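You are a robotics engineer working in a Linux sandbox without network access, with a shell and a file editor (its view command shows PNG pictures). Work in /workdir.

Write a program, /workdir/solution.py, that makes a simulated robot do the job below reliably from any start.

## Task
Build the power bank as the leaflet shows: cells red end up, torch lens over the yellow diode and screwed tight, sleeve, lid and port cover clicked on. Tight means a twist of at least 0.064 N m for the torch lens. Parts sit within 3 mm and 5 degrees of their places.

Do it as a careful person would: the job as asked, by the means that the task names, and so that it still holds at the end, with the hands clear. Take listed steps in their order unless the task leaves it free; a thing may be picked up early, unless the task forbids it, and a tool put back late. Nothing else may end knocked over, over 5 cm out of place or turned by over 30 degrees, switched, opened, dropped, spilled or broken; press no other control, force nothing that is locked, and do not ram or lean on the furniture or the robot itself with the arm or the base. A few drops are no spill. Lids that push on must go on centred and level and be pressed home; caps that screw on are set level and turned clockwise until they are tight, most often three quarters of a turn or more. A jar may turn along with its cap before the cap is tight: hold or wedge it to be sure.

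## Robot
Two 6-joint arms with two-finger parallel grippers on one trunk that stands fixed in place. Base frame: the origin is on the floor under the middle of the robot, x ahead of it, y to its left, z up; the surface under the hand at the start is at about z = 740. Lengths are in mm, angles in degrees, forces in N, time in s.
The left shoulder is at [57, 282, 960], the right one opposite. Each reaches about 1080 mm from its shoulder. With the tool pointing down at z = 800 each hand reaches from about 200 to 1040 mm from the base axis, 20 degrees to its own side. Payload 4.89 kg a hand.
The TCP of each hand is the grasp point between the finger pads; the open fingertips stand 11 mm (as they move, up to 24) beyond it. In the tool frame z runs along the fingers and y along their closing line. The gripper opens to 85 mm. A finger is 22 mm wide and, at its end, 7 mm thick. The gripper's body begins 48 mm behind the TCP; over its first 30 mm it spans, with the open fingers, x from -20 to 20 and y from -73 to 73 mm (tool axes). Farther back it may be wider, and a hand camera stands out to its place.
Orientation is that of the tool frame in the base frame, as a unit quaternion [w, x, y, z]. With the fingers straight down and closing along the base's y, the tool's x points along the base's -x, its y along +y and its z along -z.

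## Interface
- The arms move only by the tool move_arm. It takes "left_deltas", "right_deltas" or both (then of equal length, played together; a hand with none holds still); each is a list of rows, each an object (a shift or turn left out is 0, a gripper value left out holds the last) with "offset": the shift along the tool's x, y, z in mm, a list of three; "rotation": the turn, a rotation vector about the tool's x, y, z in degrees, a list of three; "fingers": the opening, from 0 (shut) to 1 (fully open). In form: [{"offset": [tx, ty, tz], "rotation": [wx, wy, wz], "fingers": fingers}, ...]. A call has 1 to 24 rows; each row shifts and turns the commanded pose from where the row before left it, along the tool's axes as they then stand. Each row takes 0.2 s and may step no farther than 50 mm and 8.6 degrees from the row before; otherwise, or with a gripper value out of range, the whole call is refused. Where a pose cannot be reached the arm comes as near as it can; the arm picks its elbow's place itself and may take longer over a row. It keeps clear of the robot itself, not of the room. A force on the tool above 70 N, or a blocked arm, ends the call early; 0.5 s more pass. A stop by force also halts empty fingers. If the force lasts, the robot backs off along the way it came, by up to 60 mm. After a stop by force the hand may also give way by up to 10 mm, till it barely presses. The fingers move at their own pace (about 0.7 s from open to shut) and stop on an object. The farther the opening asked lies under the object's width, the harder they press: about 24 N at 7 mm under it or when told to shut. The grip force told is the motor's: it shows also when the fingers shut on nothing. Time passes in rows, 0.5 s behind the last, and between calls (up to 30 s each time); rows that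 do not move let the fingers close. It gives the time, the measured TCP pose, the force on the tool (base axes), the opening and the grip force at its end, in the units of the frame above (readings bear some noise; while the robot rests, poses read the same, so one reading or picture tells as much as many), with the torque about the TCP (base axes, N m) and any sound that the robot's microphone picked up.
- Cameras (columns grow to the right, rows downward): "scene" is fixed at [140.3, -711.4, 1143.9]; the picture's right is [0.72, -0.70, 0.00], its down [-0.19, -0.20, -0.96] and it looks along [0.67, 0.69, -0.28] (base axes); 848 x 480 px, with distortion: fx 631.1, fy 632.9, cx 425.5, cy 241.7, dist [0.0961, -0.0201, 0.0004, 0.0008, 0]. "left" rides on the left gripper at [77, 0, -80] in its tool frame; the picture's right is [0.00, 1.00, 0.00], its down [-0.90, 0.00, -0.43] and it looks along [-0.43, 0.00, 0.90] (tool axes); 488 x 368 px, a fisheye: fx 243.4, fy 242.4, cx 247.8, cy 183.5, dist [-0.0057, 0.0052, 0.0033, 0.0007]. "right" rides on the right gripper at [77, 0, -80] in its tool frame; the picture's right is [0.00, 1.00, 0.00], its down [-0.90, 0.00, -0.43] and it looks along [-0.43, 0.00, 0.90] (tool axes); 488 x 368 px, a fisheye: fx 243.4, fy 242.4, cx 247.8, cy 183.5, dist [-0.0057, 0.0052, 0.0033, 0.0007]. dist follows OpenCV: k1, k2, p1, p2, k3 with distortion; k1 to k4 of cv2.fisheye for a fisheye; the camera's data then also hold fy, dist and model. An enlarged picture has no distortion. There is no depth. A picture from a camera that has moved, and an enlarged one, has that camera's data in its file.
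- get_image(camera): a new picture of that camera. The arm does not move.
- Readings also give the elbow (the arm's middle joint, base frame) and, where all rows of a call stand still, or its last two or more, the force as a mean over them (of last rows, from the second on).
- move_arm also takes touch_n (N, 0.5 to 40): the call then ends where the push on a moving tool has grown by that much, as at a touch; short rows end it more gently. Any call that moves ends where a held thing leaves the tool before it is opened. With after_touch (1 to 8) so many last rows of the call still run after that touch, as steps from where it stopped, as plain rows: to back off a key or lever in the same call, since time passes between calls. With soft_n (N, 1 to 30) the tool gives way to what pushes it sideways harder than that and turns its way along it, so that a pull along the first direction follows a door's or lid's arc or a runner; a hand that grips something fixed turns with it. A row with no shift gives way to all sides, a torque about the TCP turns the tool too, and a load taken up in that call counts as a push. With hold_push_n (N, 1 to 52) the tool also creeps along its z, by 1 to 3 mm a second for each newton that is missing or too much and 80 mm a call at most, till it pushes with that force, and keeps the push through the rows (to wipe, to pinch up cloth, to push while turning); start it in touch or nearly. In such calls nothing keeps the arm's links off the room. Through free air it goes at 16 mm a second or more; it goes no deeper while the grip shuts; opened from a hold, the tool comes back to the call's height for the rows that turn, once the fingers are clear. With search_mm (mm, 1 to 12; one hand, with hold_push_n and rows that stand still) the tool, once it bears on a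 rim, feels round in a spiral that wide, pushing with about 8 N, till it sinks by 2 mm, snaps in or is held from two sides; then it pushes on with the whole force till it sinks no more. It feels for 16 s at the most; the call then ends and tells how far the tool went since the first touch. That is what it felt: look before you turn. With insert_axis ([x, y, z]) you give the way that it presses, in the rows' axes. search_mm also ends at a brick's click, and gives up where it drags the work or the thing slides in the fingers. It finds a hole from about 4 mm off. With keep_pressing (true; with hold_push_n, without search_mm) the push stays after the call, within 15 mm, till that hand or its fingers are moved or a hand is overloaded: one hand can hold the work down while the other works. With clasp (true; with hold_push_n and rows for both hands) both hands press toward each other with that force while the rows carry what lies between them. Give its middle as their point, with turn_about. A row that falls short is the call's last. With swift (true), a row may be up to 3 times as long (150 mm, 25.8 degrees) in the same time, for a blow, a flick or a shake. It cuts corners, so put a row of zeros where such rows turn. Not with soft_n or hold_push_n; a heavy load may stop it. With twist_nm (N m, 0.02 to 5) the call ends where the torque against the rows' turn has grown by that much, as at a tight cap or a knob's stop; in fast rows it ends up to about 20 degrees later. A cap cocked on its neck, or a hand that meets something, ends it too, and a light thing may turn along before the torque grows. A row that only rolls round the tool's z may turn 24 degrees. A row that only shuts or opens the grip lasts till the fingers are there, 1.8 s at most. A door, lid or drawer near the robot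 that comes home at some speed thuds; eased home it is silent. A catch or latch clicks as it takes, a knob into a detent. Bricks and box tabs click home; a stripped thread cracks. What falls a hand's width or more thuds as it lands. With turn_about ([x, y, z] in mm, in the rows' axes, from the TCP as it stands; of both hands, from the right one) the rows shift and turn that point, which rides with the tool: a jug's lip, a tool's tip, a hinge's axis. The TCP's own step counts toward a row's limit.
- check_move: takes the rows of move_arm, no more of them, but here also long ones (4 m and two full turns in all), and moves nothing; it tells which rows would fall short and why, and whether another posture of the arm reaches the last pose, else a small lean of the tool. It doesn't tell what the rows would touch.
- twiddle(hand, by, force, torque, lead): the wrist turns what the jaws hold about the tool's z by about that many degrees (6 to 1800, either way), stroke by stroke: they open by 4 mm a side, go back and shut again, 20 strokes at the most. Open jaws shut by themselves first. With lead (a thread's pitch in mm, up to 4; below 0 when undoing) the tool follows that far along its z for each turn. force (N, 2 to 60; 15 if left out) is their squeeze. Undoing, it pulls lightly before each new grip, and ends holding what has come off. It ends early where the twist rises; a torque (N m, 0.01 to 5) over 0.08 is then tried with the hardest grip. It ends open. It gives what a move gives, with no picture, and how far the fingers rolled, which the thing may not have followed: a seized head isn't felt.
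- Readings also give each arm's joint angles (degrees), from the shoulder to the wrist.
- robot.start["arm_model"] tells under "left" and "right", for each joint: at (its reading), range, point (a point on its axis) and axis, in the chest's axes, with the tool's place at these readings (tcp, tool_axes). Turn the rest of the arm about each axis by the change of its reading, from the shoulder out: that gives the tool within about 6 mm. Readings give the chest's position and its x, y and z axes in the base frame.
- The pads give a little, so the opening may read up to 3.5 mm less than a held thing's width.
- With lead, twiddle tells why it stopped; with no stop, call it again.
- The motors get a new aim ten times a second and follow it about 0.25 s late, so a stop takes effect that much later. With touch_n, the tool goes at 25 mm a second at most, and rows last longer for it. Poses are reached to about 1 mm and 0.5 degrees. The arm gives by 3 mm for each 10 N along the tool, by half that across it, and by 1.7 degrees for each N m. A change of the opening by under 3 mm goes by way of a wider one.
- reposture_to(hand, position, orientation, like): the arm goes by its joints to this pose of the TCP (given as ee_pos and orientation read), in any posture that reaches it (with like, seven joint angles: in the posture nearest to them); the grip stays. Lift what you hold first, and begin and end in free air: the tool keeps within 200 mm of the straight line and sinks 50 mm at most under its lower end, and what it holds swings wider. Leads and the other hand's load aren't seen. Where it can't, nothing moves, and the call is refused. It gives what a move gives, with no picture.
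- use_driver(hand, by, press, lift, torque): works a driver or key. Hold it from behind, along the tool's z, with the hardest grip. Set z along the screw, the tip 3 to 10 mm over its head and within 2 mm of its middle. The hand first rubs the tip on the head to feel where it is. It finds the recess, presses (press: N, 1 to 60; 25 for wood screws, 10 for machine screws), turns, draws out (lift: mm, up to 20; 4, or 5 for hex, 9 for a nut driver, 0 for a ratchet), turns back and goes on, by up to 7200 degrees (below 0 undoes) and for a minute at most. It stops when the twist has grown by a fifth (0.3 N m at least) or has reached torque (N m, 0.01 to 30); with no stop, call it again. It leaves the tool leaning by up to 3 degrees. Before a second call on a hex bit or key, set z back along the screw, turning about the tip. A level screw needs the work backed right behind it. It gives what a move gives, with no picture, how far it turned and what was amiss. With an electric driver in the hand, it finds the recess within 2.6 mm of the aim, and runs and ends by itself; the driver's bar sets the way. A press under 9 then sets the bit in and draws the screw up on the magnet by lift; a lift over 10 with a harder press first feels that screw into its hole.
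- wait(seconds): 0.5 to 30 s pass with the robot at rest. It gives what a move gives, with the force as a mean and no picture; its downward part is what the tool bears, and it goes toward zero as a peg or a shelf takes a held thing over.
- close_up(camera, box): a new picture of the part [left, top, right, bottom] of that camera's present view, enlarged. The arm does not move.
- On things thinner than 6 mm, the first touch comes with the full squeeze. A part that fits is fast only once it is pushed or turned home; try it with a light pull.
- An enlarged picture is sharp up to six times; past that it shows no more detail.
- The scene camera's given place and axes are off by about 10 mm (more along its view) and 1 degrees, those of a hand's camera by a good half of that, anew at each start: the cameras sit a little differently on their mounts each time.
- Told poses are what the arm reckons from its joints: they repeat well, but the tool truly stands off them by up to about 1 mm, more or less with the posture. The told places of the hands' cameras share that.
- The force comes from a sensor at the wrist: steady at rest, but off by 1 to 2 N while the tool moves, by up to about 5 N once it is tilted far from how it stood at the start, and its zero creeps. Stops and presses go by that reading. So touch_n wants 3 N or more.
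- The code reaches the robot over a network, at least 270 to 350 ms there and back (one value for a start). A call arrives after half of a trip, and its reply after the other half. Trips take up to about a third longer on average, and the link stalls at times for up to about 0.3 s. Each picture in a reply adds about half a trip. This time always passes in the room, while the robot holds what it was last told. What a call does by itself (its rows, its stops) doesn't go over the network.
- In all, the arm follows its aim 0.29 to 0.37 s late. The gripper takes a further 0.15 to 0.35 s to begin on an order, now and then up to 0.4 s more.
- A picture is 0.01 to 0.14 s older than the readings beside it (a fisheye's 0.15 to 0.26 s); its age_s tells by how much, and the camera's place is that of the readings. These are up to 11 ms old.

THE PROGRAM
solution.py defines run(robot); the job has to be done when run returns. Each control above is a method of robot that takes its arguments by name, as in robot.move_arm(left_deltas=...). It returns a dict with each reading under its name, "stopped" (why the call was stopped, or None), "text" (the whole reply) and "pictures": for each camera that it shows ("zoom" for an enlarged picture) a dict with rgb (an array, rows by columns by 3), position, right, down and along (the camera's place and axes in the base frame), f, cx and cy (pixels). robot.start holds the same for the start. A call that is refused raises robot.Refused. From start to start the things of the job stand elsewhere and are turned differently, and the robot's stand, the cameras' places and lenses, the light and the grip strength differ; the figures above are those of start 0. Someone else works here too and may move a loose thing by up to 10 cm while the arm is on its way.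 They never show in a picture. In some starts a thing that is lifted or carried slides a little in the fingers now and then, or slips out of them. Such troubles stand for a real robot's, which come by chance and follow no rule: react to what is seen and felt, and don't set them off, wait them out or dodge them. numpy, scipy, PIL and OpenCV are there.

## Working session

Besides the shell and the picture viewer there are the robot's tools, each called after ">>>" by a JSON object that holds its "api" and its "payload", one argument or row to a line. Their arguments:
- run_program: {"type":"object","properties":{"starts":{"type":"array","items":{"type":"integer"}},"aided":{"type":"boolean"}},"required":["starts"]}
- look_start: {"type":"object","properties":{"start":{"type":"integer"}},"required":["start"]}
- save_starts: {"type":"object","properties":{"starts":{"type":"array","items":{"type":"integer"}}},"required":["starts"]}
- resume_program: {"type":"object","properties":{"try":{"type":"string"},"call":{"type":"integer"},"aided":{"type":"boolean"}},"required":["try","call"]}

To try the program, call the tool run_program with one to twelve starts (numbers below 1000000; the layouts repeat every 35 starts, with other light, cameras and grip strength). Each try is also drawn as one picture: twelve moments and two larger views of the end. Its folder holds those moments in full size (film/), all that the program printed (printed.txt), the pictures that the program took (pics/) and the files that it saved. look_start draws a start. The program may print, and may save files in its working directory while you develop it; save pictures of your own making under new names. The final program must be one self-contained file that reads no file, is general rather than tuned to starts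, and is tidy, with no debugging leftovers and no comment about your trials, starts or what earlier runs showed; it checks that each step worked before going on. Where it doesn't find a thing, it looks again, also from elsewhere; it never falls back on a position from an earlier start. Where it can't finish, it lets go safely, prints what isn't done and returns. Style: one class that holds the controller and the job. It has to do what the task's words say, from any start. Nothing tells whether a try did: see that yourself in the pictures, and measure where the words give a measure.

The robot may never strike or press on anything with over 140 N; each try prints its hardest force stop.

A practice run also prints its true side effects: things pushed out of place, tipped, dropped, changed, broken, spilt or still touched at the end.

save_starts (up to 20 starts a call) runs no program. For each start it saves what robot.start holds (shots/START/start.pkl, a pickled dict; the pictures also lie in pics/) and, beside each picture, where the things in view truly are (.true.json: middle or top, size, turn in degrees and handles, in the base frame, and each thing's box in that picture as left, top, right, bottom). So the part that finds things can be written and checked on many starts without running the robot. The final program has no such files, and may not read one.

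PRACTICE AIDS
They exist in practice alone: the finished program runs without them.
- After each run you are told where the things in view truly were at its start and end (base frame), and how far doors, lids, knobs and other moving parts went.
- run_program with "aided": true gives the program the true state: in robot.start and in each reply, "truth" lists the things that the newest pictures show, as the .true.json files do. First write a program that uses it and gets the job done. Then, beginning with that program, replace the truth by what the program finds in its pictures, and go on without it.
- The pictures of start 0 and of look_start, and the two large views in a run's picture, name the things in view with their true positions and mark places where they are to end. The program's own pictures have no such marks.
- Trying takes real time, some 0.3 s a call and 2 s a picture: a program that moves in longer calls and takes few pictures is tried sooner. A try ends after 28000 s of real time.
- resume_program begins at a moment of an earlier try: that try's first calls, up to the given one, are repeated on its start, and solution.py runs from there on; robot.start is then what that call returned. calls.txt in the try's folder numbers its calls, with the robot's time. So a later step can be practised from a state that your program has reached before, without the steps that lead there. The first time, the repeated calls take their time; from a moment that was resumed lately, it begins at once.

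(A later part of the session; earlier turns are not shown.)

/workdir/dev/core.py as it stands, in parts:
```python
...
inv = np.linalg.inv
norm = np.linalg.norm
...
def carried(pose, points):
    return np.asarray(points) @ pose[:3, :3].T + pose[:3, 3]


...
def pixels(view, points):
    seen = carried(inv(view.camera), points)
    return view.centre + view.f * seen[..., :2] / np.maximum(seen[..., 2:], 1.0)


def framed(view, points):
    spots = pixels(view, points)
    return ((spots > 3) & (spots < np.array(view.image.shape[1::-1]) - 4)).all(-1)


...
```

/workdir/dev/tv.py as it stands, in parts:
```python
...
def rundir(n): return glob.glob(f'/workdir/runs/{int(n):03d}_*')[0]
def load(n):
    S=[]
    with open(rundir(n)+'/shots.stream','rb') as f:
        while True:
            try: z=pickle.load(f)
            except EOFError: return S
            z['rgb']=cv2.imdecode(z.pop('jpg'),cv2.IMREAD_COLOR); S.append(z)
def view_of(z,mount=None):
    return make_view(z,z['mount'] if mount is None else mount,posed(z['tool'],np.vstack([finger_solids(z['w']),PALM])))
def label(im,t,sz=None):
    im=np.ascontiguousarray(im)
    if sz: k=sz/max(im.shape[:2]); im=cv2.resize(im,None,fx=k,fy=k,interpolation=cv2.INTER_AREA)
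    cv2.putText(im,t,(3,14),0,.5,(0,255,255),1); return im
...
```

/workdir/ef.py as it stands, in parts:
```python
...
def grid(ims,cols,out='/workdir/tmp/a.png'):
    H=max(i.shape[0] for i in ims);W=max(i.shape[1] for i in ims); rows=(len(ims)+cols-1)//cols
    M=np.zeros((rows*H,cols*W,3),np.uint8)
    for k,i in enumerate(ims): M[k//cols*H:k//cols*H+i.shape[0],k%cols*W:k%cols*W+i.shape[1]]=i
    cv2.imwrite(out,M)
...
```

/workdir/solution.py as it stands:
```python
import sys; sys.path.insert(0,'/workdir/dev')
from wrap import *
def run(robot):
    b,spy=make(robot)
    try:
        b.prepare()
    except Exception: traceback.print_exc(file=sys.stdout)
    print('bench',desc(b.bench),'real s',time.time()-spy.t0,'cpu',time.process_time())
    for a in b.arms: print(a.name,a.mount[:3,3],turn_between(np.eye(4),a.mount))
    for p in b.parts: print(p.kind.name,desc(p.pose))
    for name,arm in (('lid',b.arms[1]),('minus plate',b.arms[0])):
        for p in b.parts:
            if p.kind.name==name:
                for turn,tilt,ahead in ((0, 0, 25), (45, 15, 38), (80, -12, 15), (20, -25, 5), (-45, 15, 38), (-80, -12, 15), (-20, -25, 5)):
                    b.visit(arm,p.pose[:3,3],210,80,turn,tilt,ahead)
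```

View /workdir/tmp/a.png

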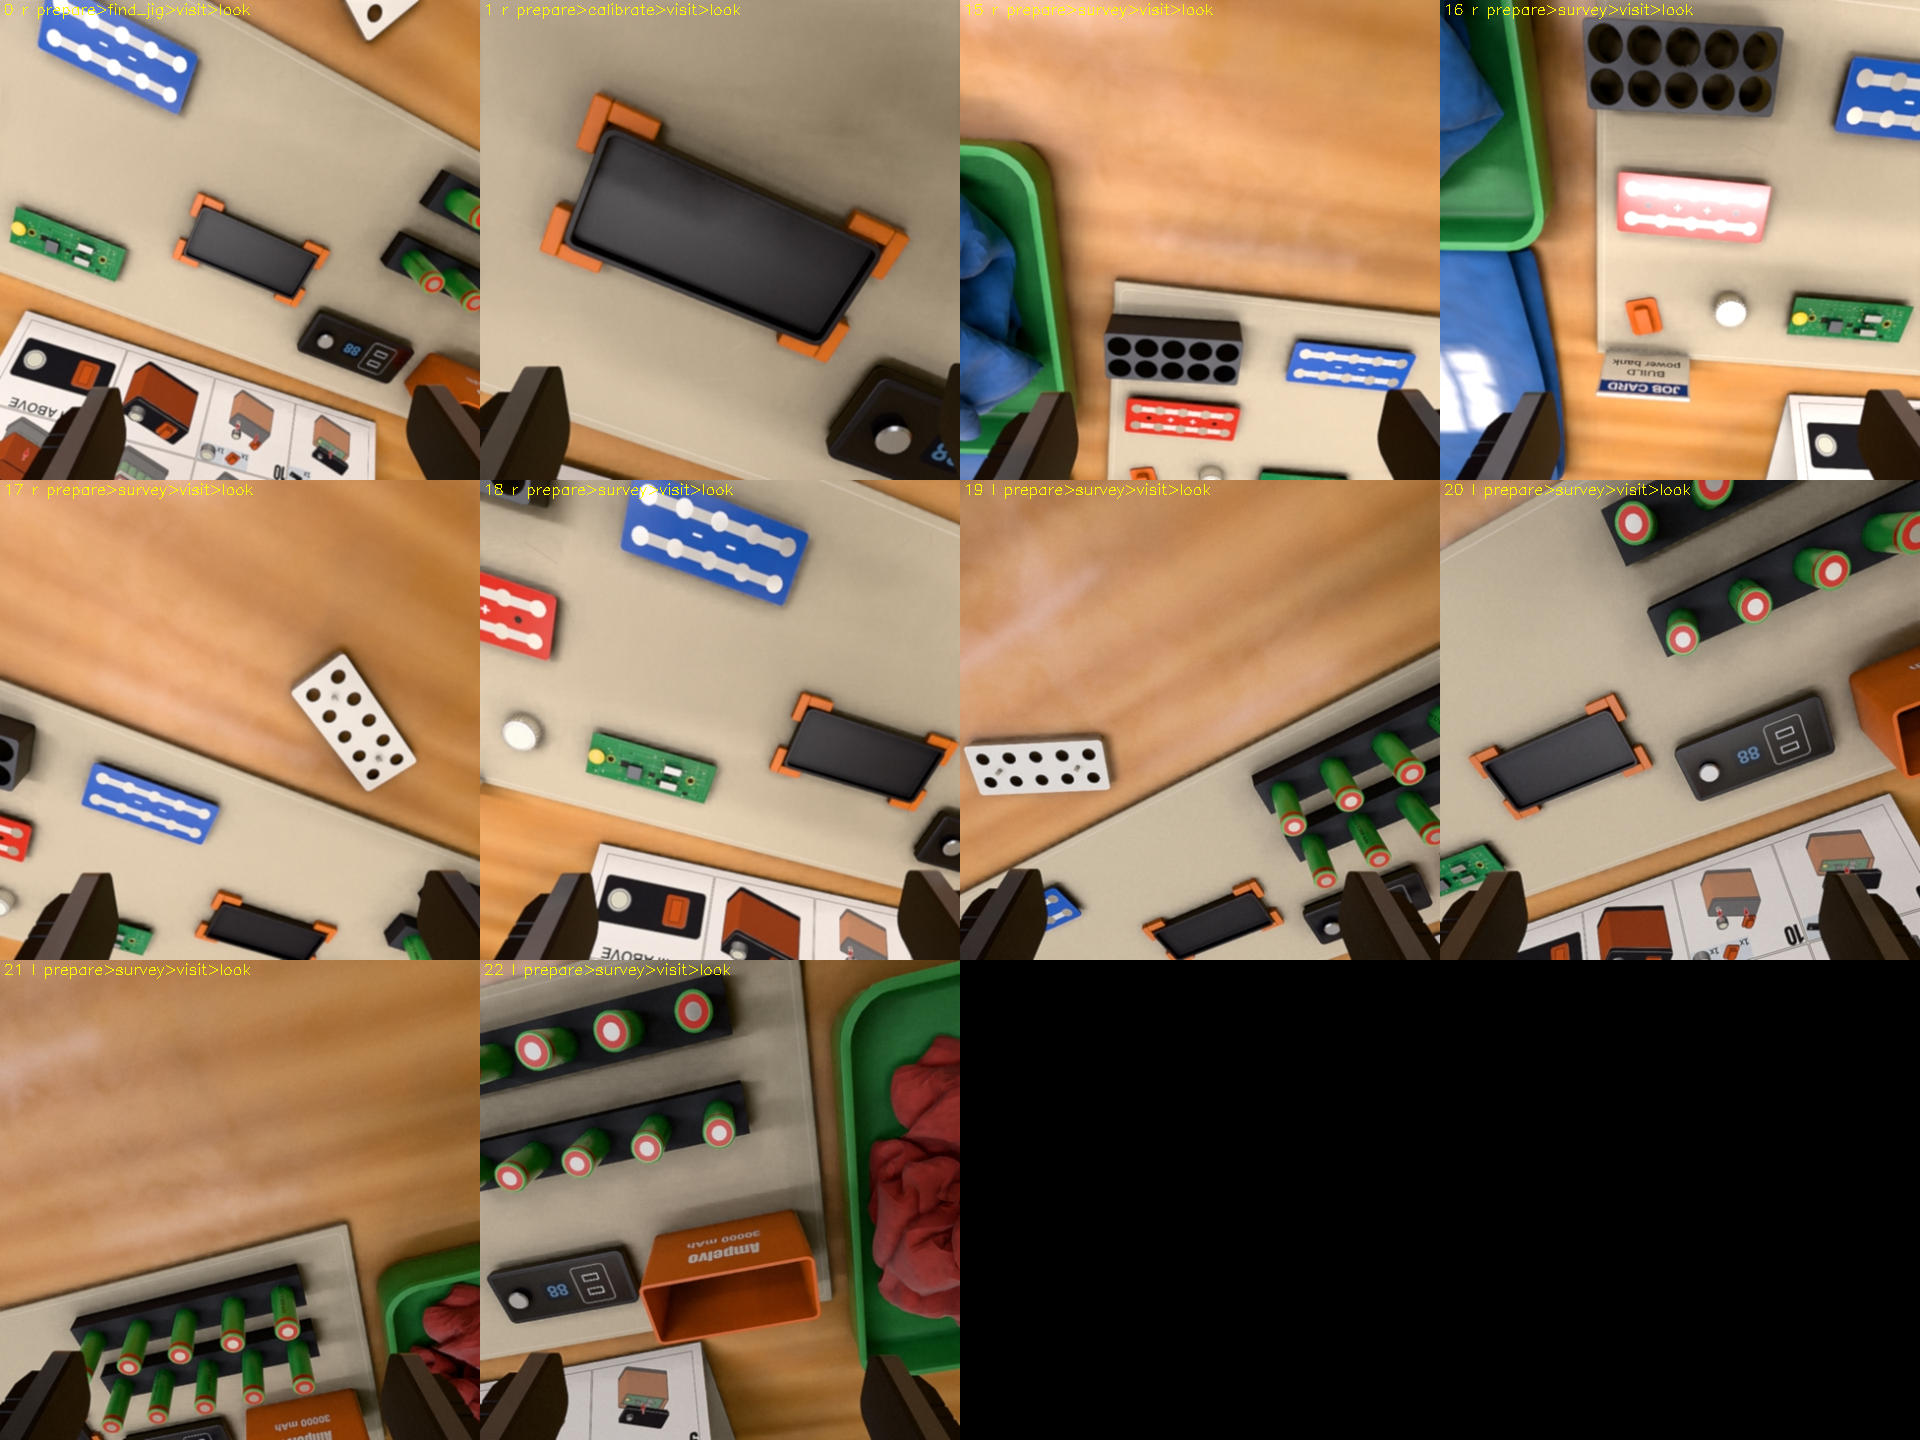

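```bash
cd /workdir; cat dev/sh.py; cat > tmp/t5.py <<'EOF'
exec(open('/workdir/dev/tv.py').read().split("if __name__")[0])
S=load(24)
ims=[]
for P,r in (((925,-300,762),25),((941,-370,752),30)):
  n=0
  for i,z in enumerate(S):
    v=view_of(z); u=pixels(v,np.array(P,float)); 
    if not framed(v,np.array([P],float))[0]: continue
    d=norm(v.camera[:3,3]-P); k=r*v.f/d
    if (carried(inv(v.camera),np.array(P,float)))[2]<0: continue
    im=cv2.getRectSubPix(z['rgb'],(int(2*k),int(2*k)),tuple(u)); ims.append(label(im[...,::-1],f'{i} d{d:.0f}',240)); n+=1
for r in (5,6,8,9,10,11,12,20,21):
    for i,z in enumerate(pickle.load(open(rundir(r)+'/shots.pkl','rb'))):
        if 'lens' in z.get('tag','') or 'cover' in z.get('tag','') or 'cap' in z.get('tag',''): ims.append(label(z['rgb'][...,::-1],f"{r}/{i} {z['tag']}",240))
grid(ims,8)
EOF
python tmp/t5.py
```

```text
import sys,pickle,cv2,numpy as np
sys.path.insert(0,'/workdir')
from ef import grid
S=pickle.load(open(sys.argv[1]+'/shots.pkl','rb')); cols=int(sys.argv[2]); sz=int(sys.argv[3]); pat=sys.argv[4:]
ims=[]
for i,z in enumerate(S):
    if pat and not any(p==str(i) or (not p.isdigit() and p in z['tag']) for p in pat): continue
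    k=sz/max(z['rgb'].shape[:2]); im=cv2.resize(z['rgb'][...,::-1],None,fx=k,fy=k,interpolation=cv2.INTER_AREA); cv2.putText(im,f"{i} {z['tag']}",(3,14),0,.5,(0,255,255),1); ims.append(im)
grid(ims,cols)
```

View /workdir/tmp/a.png

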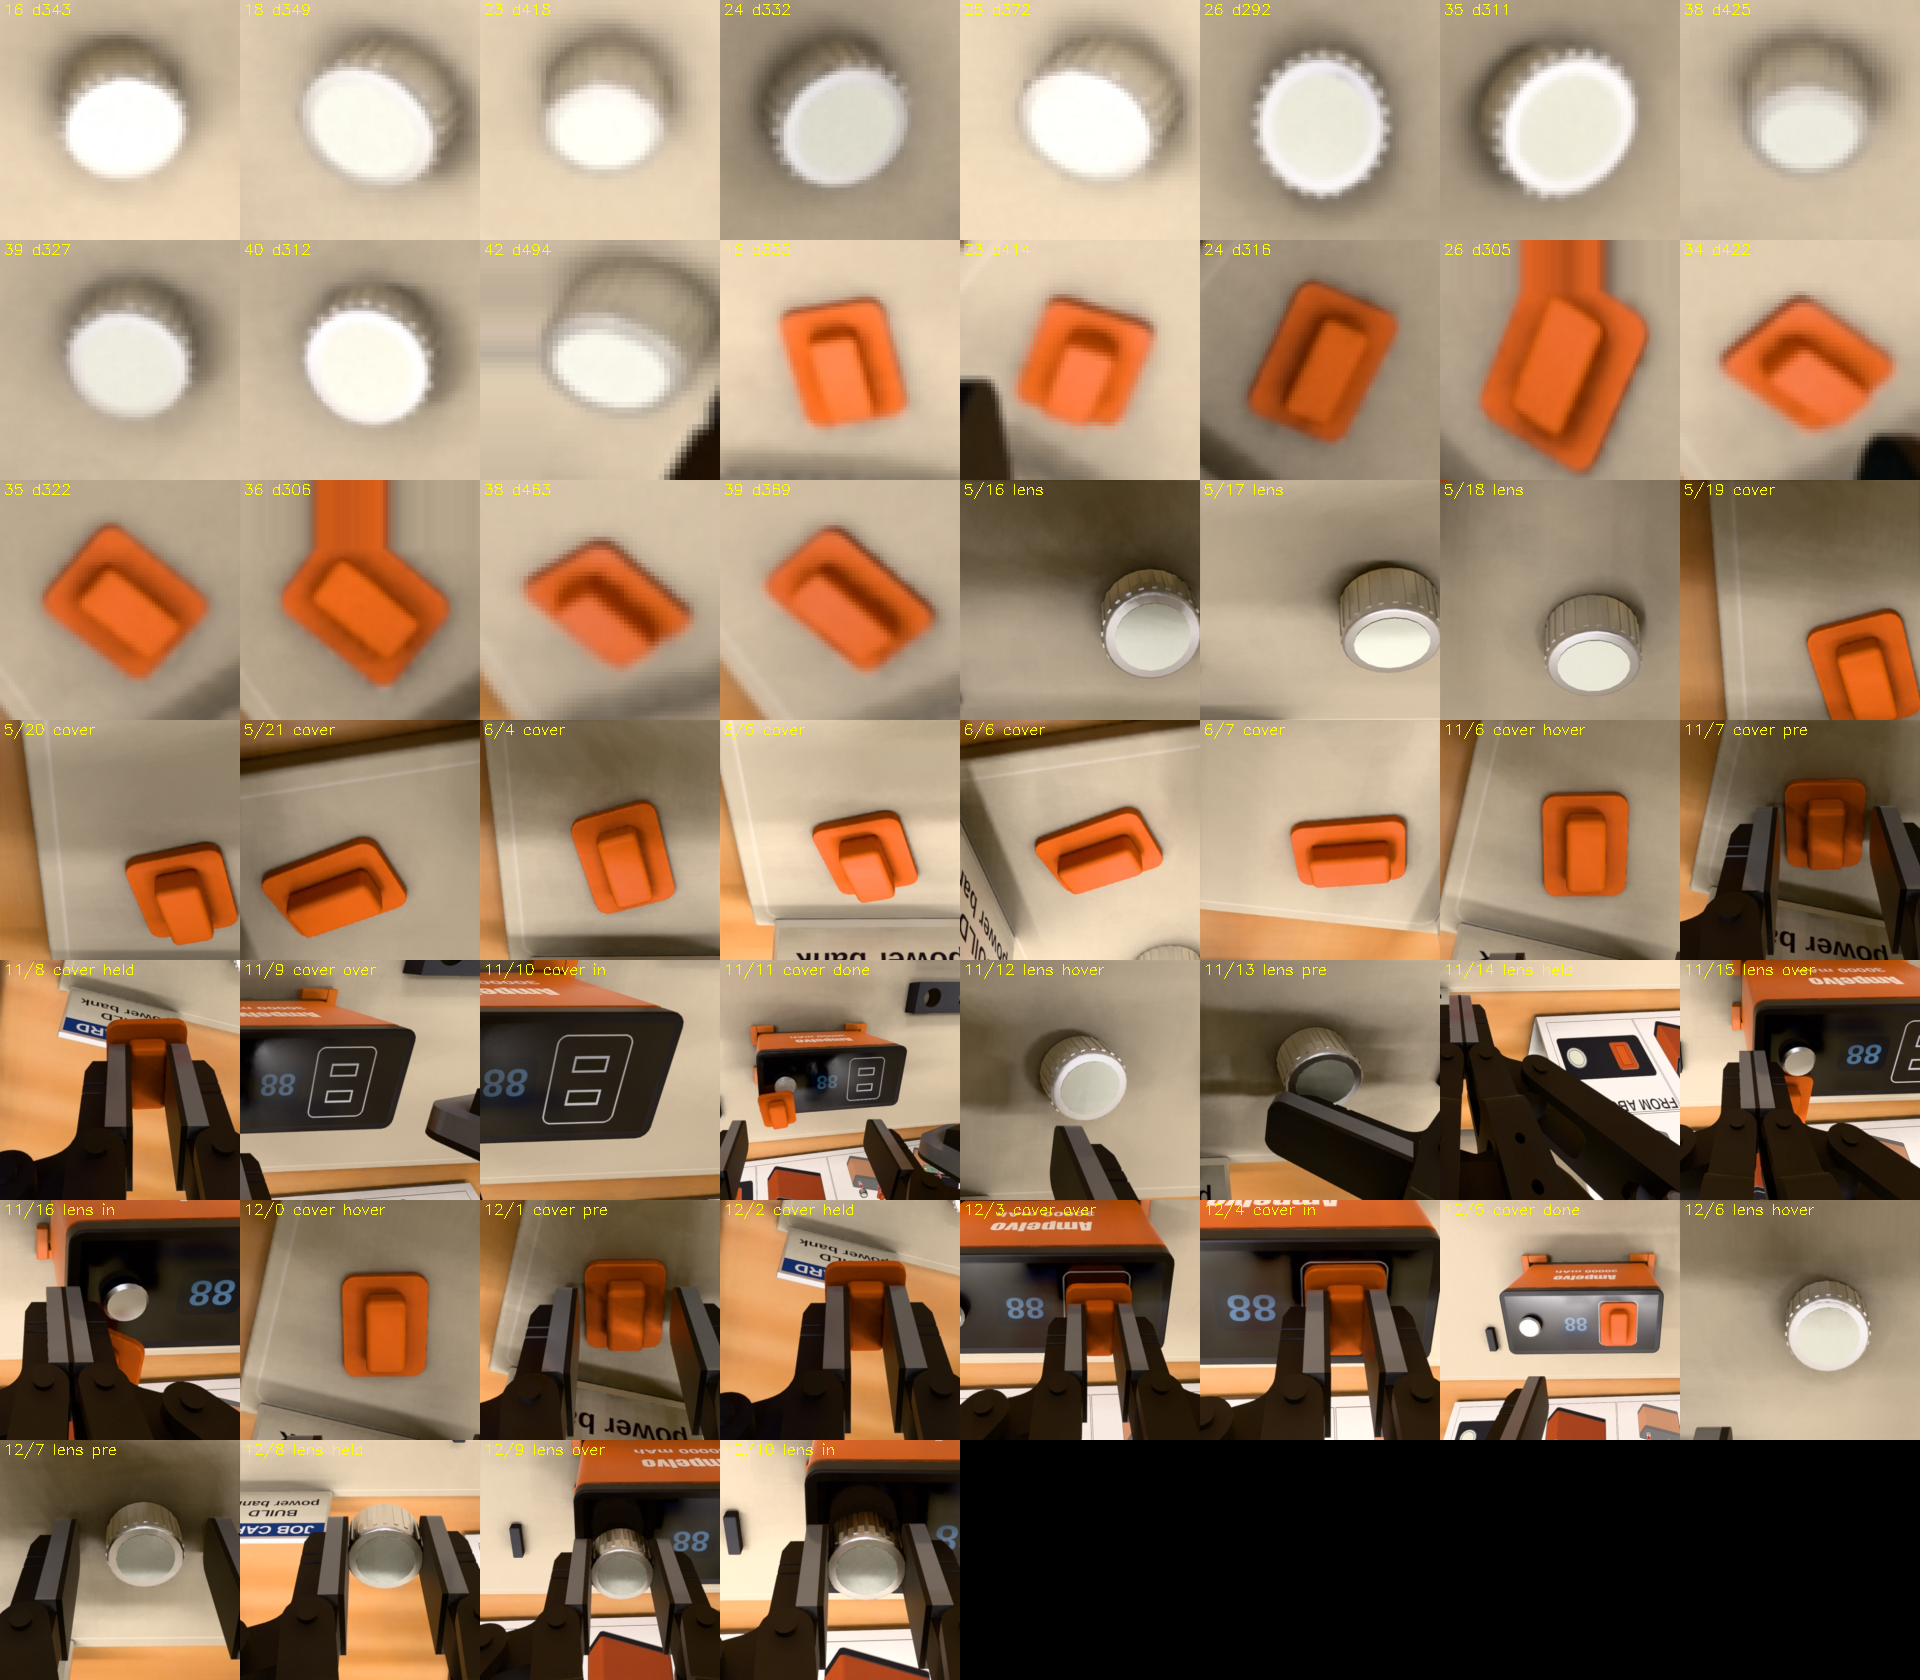

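```bash
cd /workdir; for r in 020 021 022 023; do echo "=== $r"; cat runs/${r}_start0/solution.py | cut -c1-230; tail -32 runs/${r}_start0/printed.txt | cut -c1-200; done | head -230
```

```text
=== 020
import sys; sys.path.insert(0,'/workdir/dev')
from ph import *
def run(robot):
    s=P(robot); h='right'
    def tr(*names):
        z=s.zoom(h,[865,-83,850],50,'x')
        print('   ',[(t['name'][:8],t['centre'],t['yaw'],t['tilt']) for t in z['truth'] if any(n in t['name'] for n in ('lid','lens','sleeve','shell'))])
    def tw(**k):
        s.last=robot.twiddle(hand=h,**k); s.show(h,str(k)); s.aim[h]=s.pose(h); print(s.last['right_orientation']); tr()
    s.grip(h,26)
    G=tool(925,-300,751+tip(25),0)
    s.go(h,up(s.aim[h],40),up(G,125),up(G,70),w=43); s.go(h,G); s.grip(h,0); s.go(h,up(G,125))
    Q=tool(865.4,-83,844.5+tip(25),0)
    s.go(h,up(Q,30),up(Q,10)); s.go(h,up(Q,-5),step=1,touch_n=3,tag='touch'); tr()
    for i in range(3): 
        tw(by=500,torque=0.08,lead=1,force=8)
        if s.last['stopped']: break
grip t453.1 r want None at [865.8, -18.7, 870.3] F [-0.4, -1.1, -0.1] T [0.16, -0.04, -0.03] w 25.9 g 0.1  
 t456.2 r want [ 925.  -300.   844.9] at [923.4, -300.4, 846.1] F [-0.4, 0.2, -0.2] T [-0.02, -0.06, -0.02] w 43.2 g 0.0  
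 t457.6 r want [ 925.  -300.   774.9] at [924.6, -299.6, 775.4] F [-0.3, 0.2, -0.6] T [-0.02, -0.05, -0.02] w 43.2 g 0.0  
grip t460.0 r want None at [924.4, -299.6, 775.1] F [0.1, 0.3, -0.1] T [-0.04, 0.0, -0.03] w 25.0 g 23.5  
 t461.7 r want [ 925.  -300.   899.9] at [923.9, -300.7, 900.5] F [-1.0, -0.1, -1.0] T [0.02, -0.13, -0.04] w 25.0 g 23.5  
 t464.1 r want [865.4 -83.  878.4] at [865.5, -82.4, 878.2] F [0.1, -0.3, -0.5] T [0.04, 0.02, -0.03] w 25.0 g 24.2  
touch t466.7 r want [865.4 -83.  863.4] at [865.1, -82.8, 871.5] F [-1.0, 0.0, -0.2] T [0.0, -0.07, -0.03] w 25.0 g 24.0 stopped in row 9 (right hand): the force on the tool changed by as much as was 
    [('case sle', [866.0, -45.0, 795.0], -90.0, 0), ('top lid', [866.0, -45.0, 837.0], -90.0, 0), ('torch le', [866.0, -83.0, 851.0], -89.0, 0), ('bottom s', [866.0, -45.0, 753.0], -90.0, 0)]
{'by': 500, 'torque': 0.08, 'lead': 1, 'force': 8} t499.2 r want None at [865.6, -83.0, 870.4] F [-0.4, 0.3, 0.7] T [-0.04, -0.07, -0.03] w 38.1 g 0.0  {'fingers rolled': 500.0, 'strokes': 4}
[-0.002, 0.938, 0.346, 0.004]
    [('case sle', [865.0, -45.0, 795.0], -90.0, 0), ('top lid', [865.0, -45.0, 837.0], -90.0, 0), ('torch le', [865.0, -83.0, 850.0], 131.0, 0), ('bottom s', [865.0, -45.0, 753.0], -90.0, 0)]
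{'by': 500, 'torque': 0.08, 'lead': 1, 'force': 8} t539.5 r want None at [865.3, -83.1, 869.4] F [-0.5, 0.0, 0.5] T [0.01, -0.06, -0.03] w 38.1 g 0.0  {'fingers rolled': 500.0, 'strokes': 4}
[0.002, 0.761, 0.649, 0.005]
    [('case sle', [865.0, -45.0, 795.0], -90.0, 0), ('top lid', [865.0, -45.0, 837.0], -90.0, 0), ('torch le', [865.0, -83.0, 849.0], -8.0, 0), ('bottom s', [865.0, -45.0, 753.0], -90.0, 0)]
{'by': 500, 'torque': 0.08, 'lead': 1, 'force': 8} t563.6 r want None at [865.9, -82.9, 869.4] F [-0.3, 0.1, -0.7] T [-0.03, -0.03, -0.03] w 37.8 g 0.1 the twist at the wrist rose to the torque asked 
[0.006, -0.031, 0.999, 0.002]
    [('case sle', [865.0, -45.0, 795.0], -90.0, 0), ('top lid', [865.0, -45.0, 837.0], -90.0, 0), ('torch le', [865.0, -83.0, 848.0], -78.0, 0), ('bottom s', [865.0, -45.0, 753.0], -90.0, 0)]
=== 021
import sys; sys.path.insert(0,'/workdir/dev')
from ph import *
def run(robot):
    s=P(robot); h='right'
    def tr(*names):
        z=s.zoom(h,[865,-83,850],50,'x')
        print('   ',[(t['name'][:8],t['centre'],t['yaw'],t['tilt']) for t in z['truth'] if any(n in t['name'] for n in ('lid','lens','sleeve','shell'))])
    s.go(h,tool(865.3,-83,868.5,60),turn=20); s.grip(h,21.5); s.go(h,still=4,tag='base')
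    for i in range(22):
        s.go(h,s.aim[h]@T(yaw=10 if i<4 else 4),still=4,tag=f'turn {i}'); 
        if i%3==0: tr()
        if abs(s.last['right_ft_torque'][2])>.3: break
    tr()
base t545.7 r want None at [865.3, -83.0, 868.6] F [-0.7, -0.2, -0.1] T [0.03, -0.1, -0.02] w 25.0 g 8.9  
turn 0 t547.9 r want [865.3 -83.  868.6] at [865.3, -83.0, 868.5] F [-1.1, -0.3, -0.7] T [0.06, -0.14, -0.02] w 25.0 g 8.5  
    [('case sle', [865.0, -45.0, 795.0], -90.0, 0), ('top lid', [865.0, -45.0, 837.0], -90.0, 0), ('torch le', [865.0, -83.0, 849.0], -18.0, 0), ('bottom s', [865.0, -45.0, 753.0], -90.0, 0)]
turn 1 t550.7 r want [865.3 -83.  868.5] at [865.3, -83.0, 868.5] F [-0.9, 0.1, -0.5] T [0.01, -0.12, -0.03] w 25.0 g 9.6  
turn 2 t553.0 r want [865.3 -83.  868.5] at [865.3, -83.0, 868.5] F [-0.9, 0.0, -0.2] T [0.02, -0.11, -0.03] w 25.0 g 9.0  
turn 3 t555.2 r want [865.3 -83.  868.5] at [865.2, -83.1, 868.5] F [-1.0, 0.8, -0.7] T [-0.11, -0.13, -0.04] w 25.0 g 9.2  
    [('case sle', [865.0, -45.0, 795.0], -90.0, 0), ('top lid', [865.0, -45.0, 837.0], -90.0, 0), ('torch le', [865.0, -83.0, 849.0], -48.0, 0), ('bottom s', [865.0, -45.0, 753.0], -90.0, 0)]
turn 4 t557.8 r want [865.3 -83.  868.5] at [865.2, -83.1, 868.5] F [-1.0, 0.2, -0.1] T [-0.01, -0.11, -0.03] w 25.0 g 8.5  
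turn 5 t559.9 r want [865.3 -83.  868.5] at [865.2, -83.1, 868.4] F [-0.7, -0.1, 0.2] T [0.03, -0.06, -0.03] w 25.0 g 9.1  
turn 6 t561.9 r want [865.2 -83.1 868.5] at [865.2, -83.1, 868.4] F [-0.8, 0.5, -1.0] T [-0.06, -0.1, -0.03] w 25.0 g 9.3  
    [('case sle', [865.0, -45.0, 795.0], -90.0, 0), ('top lid', [865.0, -45.0, 837.0], -90.0, 0), ('torch le', [865.0, -83.0, 848.0], -60.0, 0), ('bottom s', [865.0, -45.0, 753.0], -90.0, 0)]
turn 7 t564.5 r want [865.2 -83.1 868.5] at [865.2, -83.1, 868.4] F [-0.8, -0.4, -1.0] T [0.06, -0.09, -0.01] w 25.0 g 9.2  
turn 8 t566.6 r want [865.2 -83.1 868.4] at [865.2, -83.1, 868.4] F [-0.6, 0.2, -1.1] T [-0.02, -0.07, 0.01] w 25.0 g 8.7  
turn 9 t568.6 r want [865.2 -83.1 868.4] at [865.2, -83.1, 868.4] F [-1.2, 0.0, 0.5] T [0.0, -0.14, 0.03] w 25.0 g 8.7  
    [('case sle', [865.0, -45.0, 795.0], -90.0, 0), ('top lid', [865.0, -45.0, 837.0], -90.0, 0), ('torch le', [865.0, -83.0, 848.0], -72.0, 0), ('bottom s', [865.0, -45.0, 753.0], -90.0, 0)]
turn 10 t571.2 r want [865.2 -83.1 868.4] at [865.2, -83.1, 868.4] F [-0.9, 0.6, -0.5] T [-0.08, -0.1, 0.03] w 25.0 g 9.1  
turn 11 t573.2 r want [865.2 -83.1 868.4] at [865.2, -83.1, 868.4] F [-0.7, -0.1, -0.3] T [0.01, -0.09, 0.03] w 25.0 g 8.8  
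turn 12 t575.3 r want [865.2 -83.1 868.4] at [865.2, -83.1, 868.4] F [0.1, -0.1, -0.1] T [0.0, 0.02, 0.05] w 25.0 g 9.1  
    [('case sle', [865.0, -45.0, 795.0], -90.0, 0), ('top lid', [865.0, -45.0, 837.0], -91.0, 0), ('torch le', [865.0, -83.0, 848.0], -78.0, 0), ('bottom s', [865.0, -45.0, 753.0], -91.0, 0)]
turn 13 t578.0 r want [865.2 -83.1 868.4] at [865.2, -83.1, 868.4] F [-0.5, 0.3, -0.8] T [-0.04, -0.06, 0.03] w 25.0 g 8.8  
turn 14 t580.1 r want [865.2 -83.1 868.4] at [865.2, -83.1, 868.4] F [-1.0, 0.2, -1.1] T [-0.03, -0.15, 0.01] w 25.0 g 9.3  
turn 15 t582.2 r want [865.2 -83.1 868.4] at [865.2, -83.1, 868.4] F [-1.1, -0.1, -0.6] T [0.0, -0.15, -0.01] w 25.0 g 8.3  
    [('case sle', [865.0, -45.0, 795.0], -90.0, 0), ('top lid', [865.0, -45.0, 837.0], -90.0, 0), ('torch le', [865.0, -83.0, 848.0], -78.0, 0), ('bottom s', [865.0, -45.0, 753.0], -90.0, 0)]
turn 16 t584.8 r want [865.2 -83.1 868.4] at [865.2, -83.1, 868.3] F [-0.6, 0.3, -0.1] T [-0.04, -0.08, 0.0] w 25.0 g 8.0  
turn 17 t586.8 r want [865.2 -83.1 868.4] at [865.2, -83.1, 868.3] F [-1.5, -0.2, -0.9] T [0.01, -0.19, 0.06] w 25.0 g 8.7  
turn 18 t588.8 r want [865.2 -83.1 868.4] at [865.2, -83.1, 868.3] F [-0.5, 0.4, 0.0] T [-0.07, -0.06, 0.07] w 25.0 g 8.9  
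    [('case sle', [865.0, -45.0, 795.0], -90.0, 0), ('top lid', [865.0, -45.0, 837.0], -91.0, 0), ('torch le', [865.0, -83.0, 848.0], -81.0, 0), ('bottom s', [865.0, -45.0, 753.0], -91.0, 0)]
turn 19 t591.4 r want [865.2 -83.1 868.3] at [865.2, -83.2, 868.3] F [-1.1, 0.5, 0.1] T [-0.11, -0.14, 0.05] w 25.0 g 8.9  
turn 20 t593.4 r want [865.2 -83.1 868.3] at [865.2, -83.2, 868.3] F [-0.8, 0.1, -0.7] T [-0.03, -0.1, 0.04] w 25.0 g 9.0  
turn 21 t595.5 r want [865.2 -83.2 868.3] at [865.2, -83.2, 868.3] F [-1.0, 1.0, 0.1] T [-0.15, -0.13, 0.03] w 25.0 g 9.2  
    [('case sle', [865.0, -45.0, 795.0], -90.0, 0), ('top lid', [865.0, -45.0, 837.0], -91.0, 0), ('torch le', [865.0, -83.0, 848.0], -83.0, 0), ('bottom s', [865.0, -45.0, 753.0], -91.0, 0)]
    [('case sle', [865.0, -45.0, 795.0], -90.0, 0), ('top lid', [865.0, -45.0, 837.0], -91.0, 0), ('torch le', [865.0, -83.0, 848.0], -83.0, 0), ('bottom s', [865.0, -45.0, 753.0], -91.0, 0)]
=== 022
import sys; sys.path.insert(0,'/workdir/dev')
from ph import *
def run(robot):
    s=P(robot); h='left'
    def tr(*names):
        z=s.zoom(h,[865,-45,840],70,'x')
        print('   ',[(t['name'][:8],t['centre'],t['yaw'],t['tilt']) for t in z['truth'] if any(n in t['name'] for n in ('lid','sleeve','shell'))])
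    s.go(h,up(s.aim[h],-3.5))
    for i in range(16):
        B=up(s.aim[h],-.7); r=s.go(h,B,still=3,tag='down'); s.aim[h]=B; print(r['left_orientation'])
        if r.get('heard'): break
    tr()
    s.go(h,up(s.aim[h],s.pose(h)[2,3]-s.aim[h][2,3]),still=3,tag='relax'); s.go(h,up(s.aim[h],5),still=3,tag='pull'); tr()
down t419.3 l want [864.9 -41.8 859.5] at [864.7, -41.5, 859.2] F [0.0, -0.3, 0.1] T [0.09, 0.04, 0.01] w 51.5 g 23.8  
[0.073, 0.701, 0.705, -0.074]
down t421.1 l want [864.9 -41.8 858.8] at [864.8, -41.6, 859.4] F [0.2, -0.1, -0.1] T [0.04, 0.06, 0.0] w 51.5 g 23.7  
[0.073, 0.702, 0.705, -0.074]
down t423.0 l want [864.9 -41.8 858.1] at [864.7, -41.6, 858.3] F [0.1, -0.1, -0.1] T [0.02, 0.04, 0.0] w 51.5 g 24.0  
[0.073, 0.702, 0.705, -0.073]
down t424.9 l want [864.9 -41.8 857.4] at [864.8, -41.7, 857.2] F [0.2, -0.6, 0.0] T [0.09, 0.04, 0.0] w 51.5 g 23.7  
[0.073, 0.702, 0.705, -0.073]
down t426.7 l want [864.9 -41.8 856.7] at [864.8, -41.7, 857.2] F [0.1, -0.4, -0.1] T [0.06, 0.02, -0.01] w 51.5 g 23.3  
[0.073, 0.702, 0.705, -0.073]
down t428.6 l want [864.9 -41.8 856. ] at [864.7, -41.7, 856.7] F [0.1, -0.5, 1.7] T [0.04, 0.03, 0.0] w 51.5 g 24.3  
[0.073, 0.702, 0.705, -0.074]
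down t430.5 l want [864.9 -41.8 855.3] at [864.6, -41.6, 856.3] F [0.3, -0.4, 2.9] T [0.02, 0.03, 0.0] w 51.5 g 23.3  
[0.073, 0.702, 0.705, -0.074]
down t432.3 l want [864.9 -41.8 854.6] at [865.0, -41.9, 856.3] F [-0.6, 0.5, 5.1] T [0.06, 0.1, 0.0] w 51.5 g 24.3  
[0.073, 0.702, 0.705, -0.074]
down t434.2 l want [864.9 -41.8 853.9] at [865.1, -42.0, 856.3] F [-0.5, 0.1, 5.1] T [0.06, 0.07, 0.01] w 51.5 g 23.6  
[0.073, 0.702, 0.705, -0.074]
down t436.0 l want [864.9 -41.8 853.2] at [865.0, -41.9, 856.2] F [-0.1, -0.9, 5.9] T [0.09, 0.06, 0.0] w 51.5 g 24.0  
[0.073, 0.702, 0.705, -0.073]
down t437.8 l want [864.9 -41.8 852.5] at [865.0, -41.8, 856.2] F [0.3, -0.6, 7.5] T [0.05, 0.11, -0.01] w 51.5 g 23.6  
[0.073, 0.702, 0.705, -0.073]
down t439.7 l want [864.9 -41.8 851.8] at [865.0, -41.8, 856.2] F [0.2, -0.5, 7.6] T [0.06, 0.1, 0.0] w 51.5 g 23.9  
[0.073, 0.702, 0.705, -0.073]
down t441.6 l want [864.9 -41.8 851.1] at [864.7, -42.0, 856.1] F [0.6, 0.5, 8.8] T [0.05, 0.05, 0.03] w 51.5 g 23.4  
[0.074, 0.702, 0.705, -0.073]
down t443.5 l want [864.9 -41.8 850.4] at [864.8, -41.9, 856.1] F [0.0, -0.6, 10.6] T [0.09, 0.1, 0.01] w 51.5 g 23.9  
[0.074, 0.702, 0.704, -0.074]
    [('case sle', [865.0, -45.0, 795.0], -90.0, 0)]
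relax t445.8 l want [864.9 -41.8 856.1] at [864.7, -41.8, 856.4] F [0.1, -0.6, 1.1] T [0.05, 0.0, -0.01] w 51.5 g 23.5  
pull t447.6 l want [864.9 -41.8 861.2] at [864.8, -41.8, 861.3] F [0.1, -0.5, -0.5] T [0.05, 0.01, -0.02] w 51.5 g 23.8  
    [('case sle', [865.0, -45.0, 795.0], -90.0, 0)]
=== 023
import sys; sys.path.insert(0,'/workdir/dev')
from ph import *
def run(robot):
    s=P(robot); h='left'
    def tr(*names):
        z=s.zoom(h,[865,-45,840],70,'x')
        print('   ',[(t['name'][:8],t['centre'],t['yaw'],t['tilt']) for t in z['truth'] if any(n in t['name'] for n in ('lid','sleeve','shell'))])
    A=up(s.aim[h],-5)
    for d in (0,5,7,9,11,13):
        r=s.go(h,up(A,-d),step=2,still=3,tag='down')
        if r.get('heard'): break
    s.go(h,up(A,0),still=3,tag='relax'); s.go(h,up(A,5),still=3,tag='pull'); tr()
    if s.last['left_wrist_force'][2]<-4: return
    s.go(h,up(A,-8),step=3,touch_n=6,tag='fast'); s.go(h,up(A,0),still=3,tag='relax'); s.go(h,up(A,5),still=3,tag='pull'); tr()
    if s.last['left_wrist_force'][2]<-4: return
    s.go(h,up(A,-1),step=3,still=3,tag='rest'); s.grip(h,62);  s.go(h,still=3); s.grip(h,0); s.go(h,up(A,5),still=3,tag='pull'); tr()
down t449.9 l want [864.8 -41.8 856.3] at [864.9, -42.3, 856.8] F [0.6, 1.9, 0.2] T [0.11, 0.0, 0.06] w 51.5 g 23.9  
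down t452.1 l want [864.8 -41.8 851.3] at [864.9, -42.1, 856.4] F [-0.3, 0.9, 7.7] T [0.07, 0.07, 0.03] w 51.5 g 23.8  
down t454.0 l want [864.8 -41.8 849.3] at [864.9, -42.1, 856.3] F [0.1, 0.9, 11.0] T [0.06, 0.17, 0.0] w 51.5 g 23.4  
down t455.8 l want [864.8 -41.8 847.3] at [865.1, -42.0, 856.3] F [-0.8, 1.1, 14.0] T [0.06, 0.1, -0.01] w 51.5 g 23.6  
down t457.7 l want [864.8 -41.8 845.3] at [864.9, -41.8, 855.1] F [-1.2, 1.4, 16.9] T [0.12, 0.25, -0.02] w 51.5 g 23.8  {'heard': 'snap'}
relax t459.5 l want [864.8 -41.8 856.3] at [864.7, -42.0, 855.3] F [1.5, 1.9, -0.8] T [0.03, -0.09, 0.01] w 51.5 g 23.5  
pull t461.4 l want [864.8 -41.8 861.3] at [865.0, -42.1, 859.2] F [0.3, -0.5, -7.0] T [0.08, 0.04, -0.03] w 51.5 g 23.5  
    [('case sle', [865.0, -46.0, 799.0], -90.0, 0), ('top lid', [865.0, -46.0, 840.0], -90.0, 0), ('bottom s', [865.0, -46.0, 757.0], -90.0, 0)]
```

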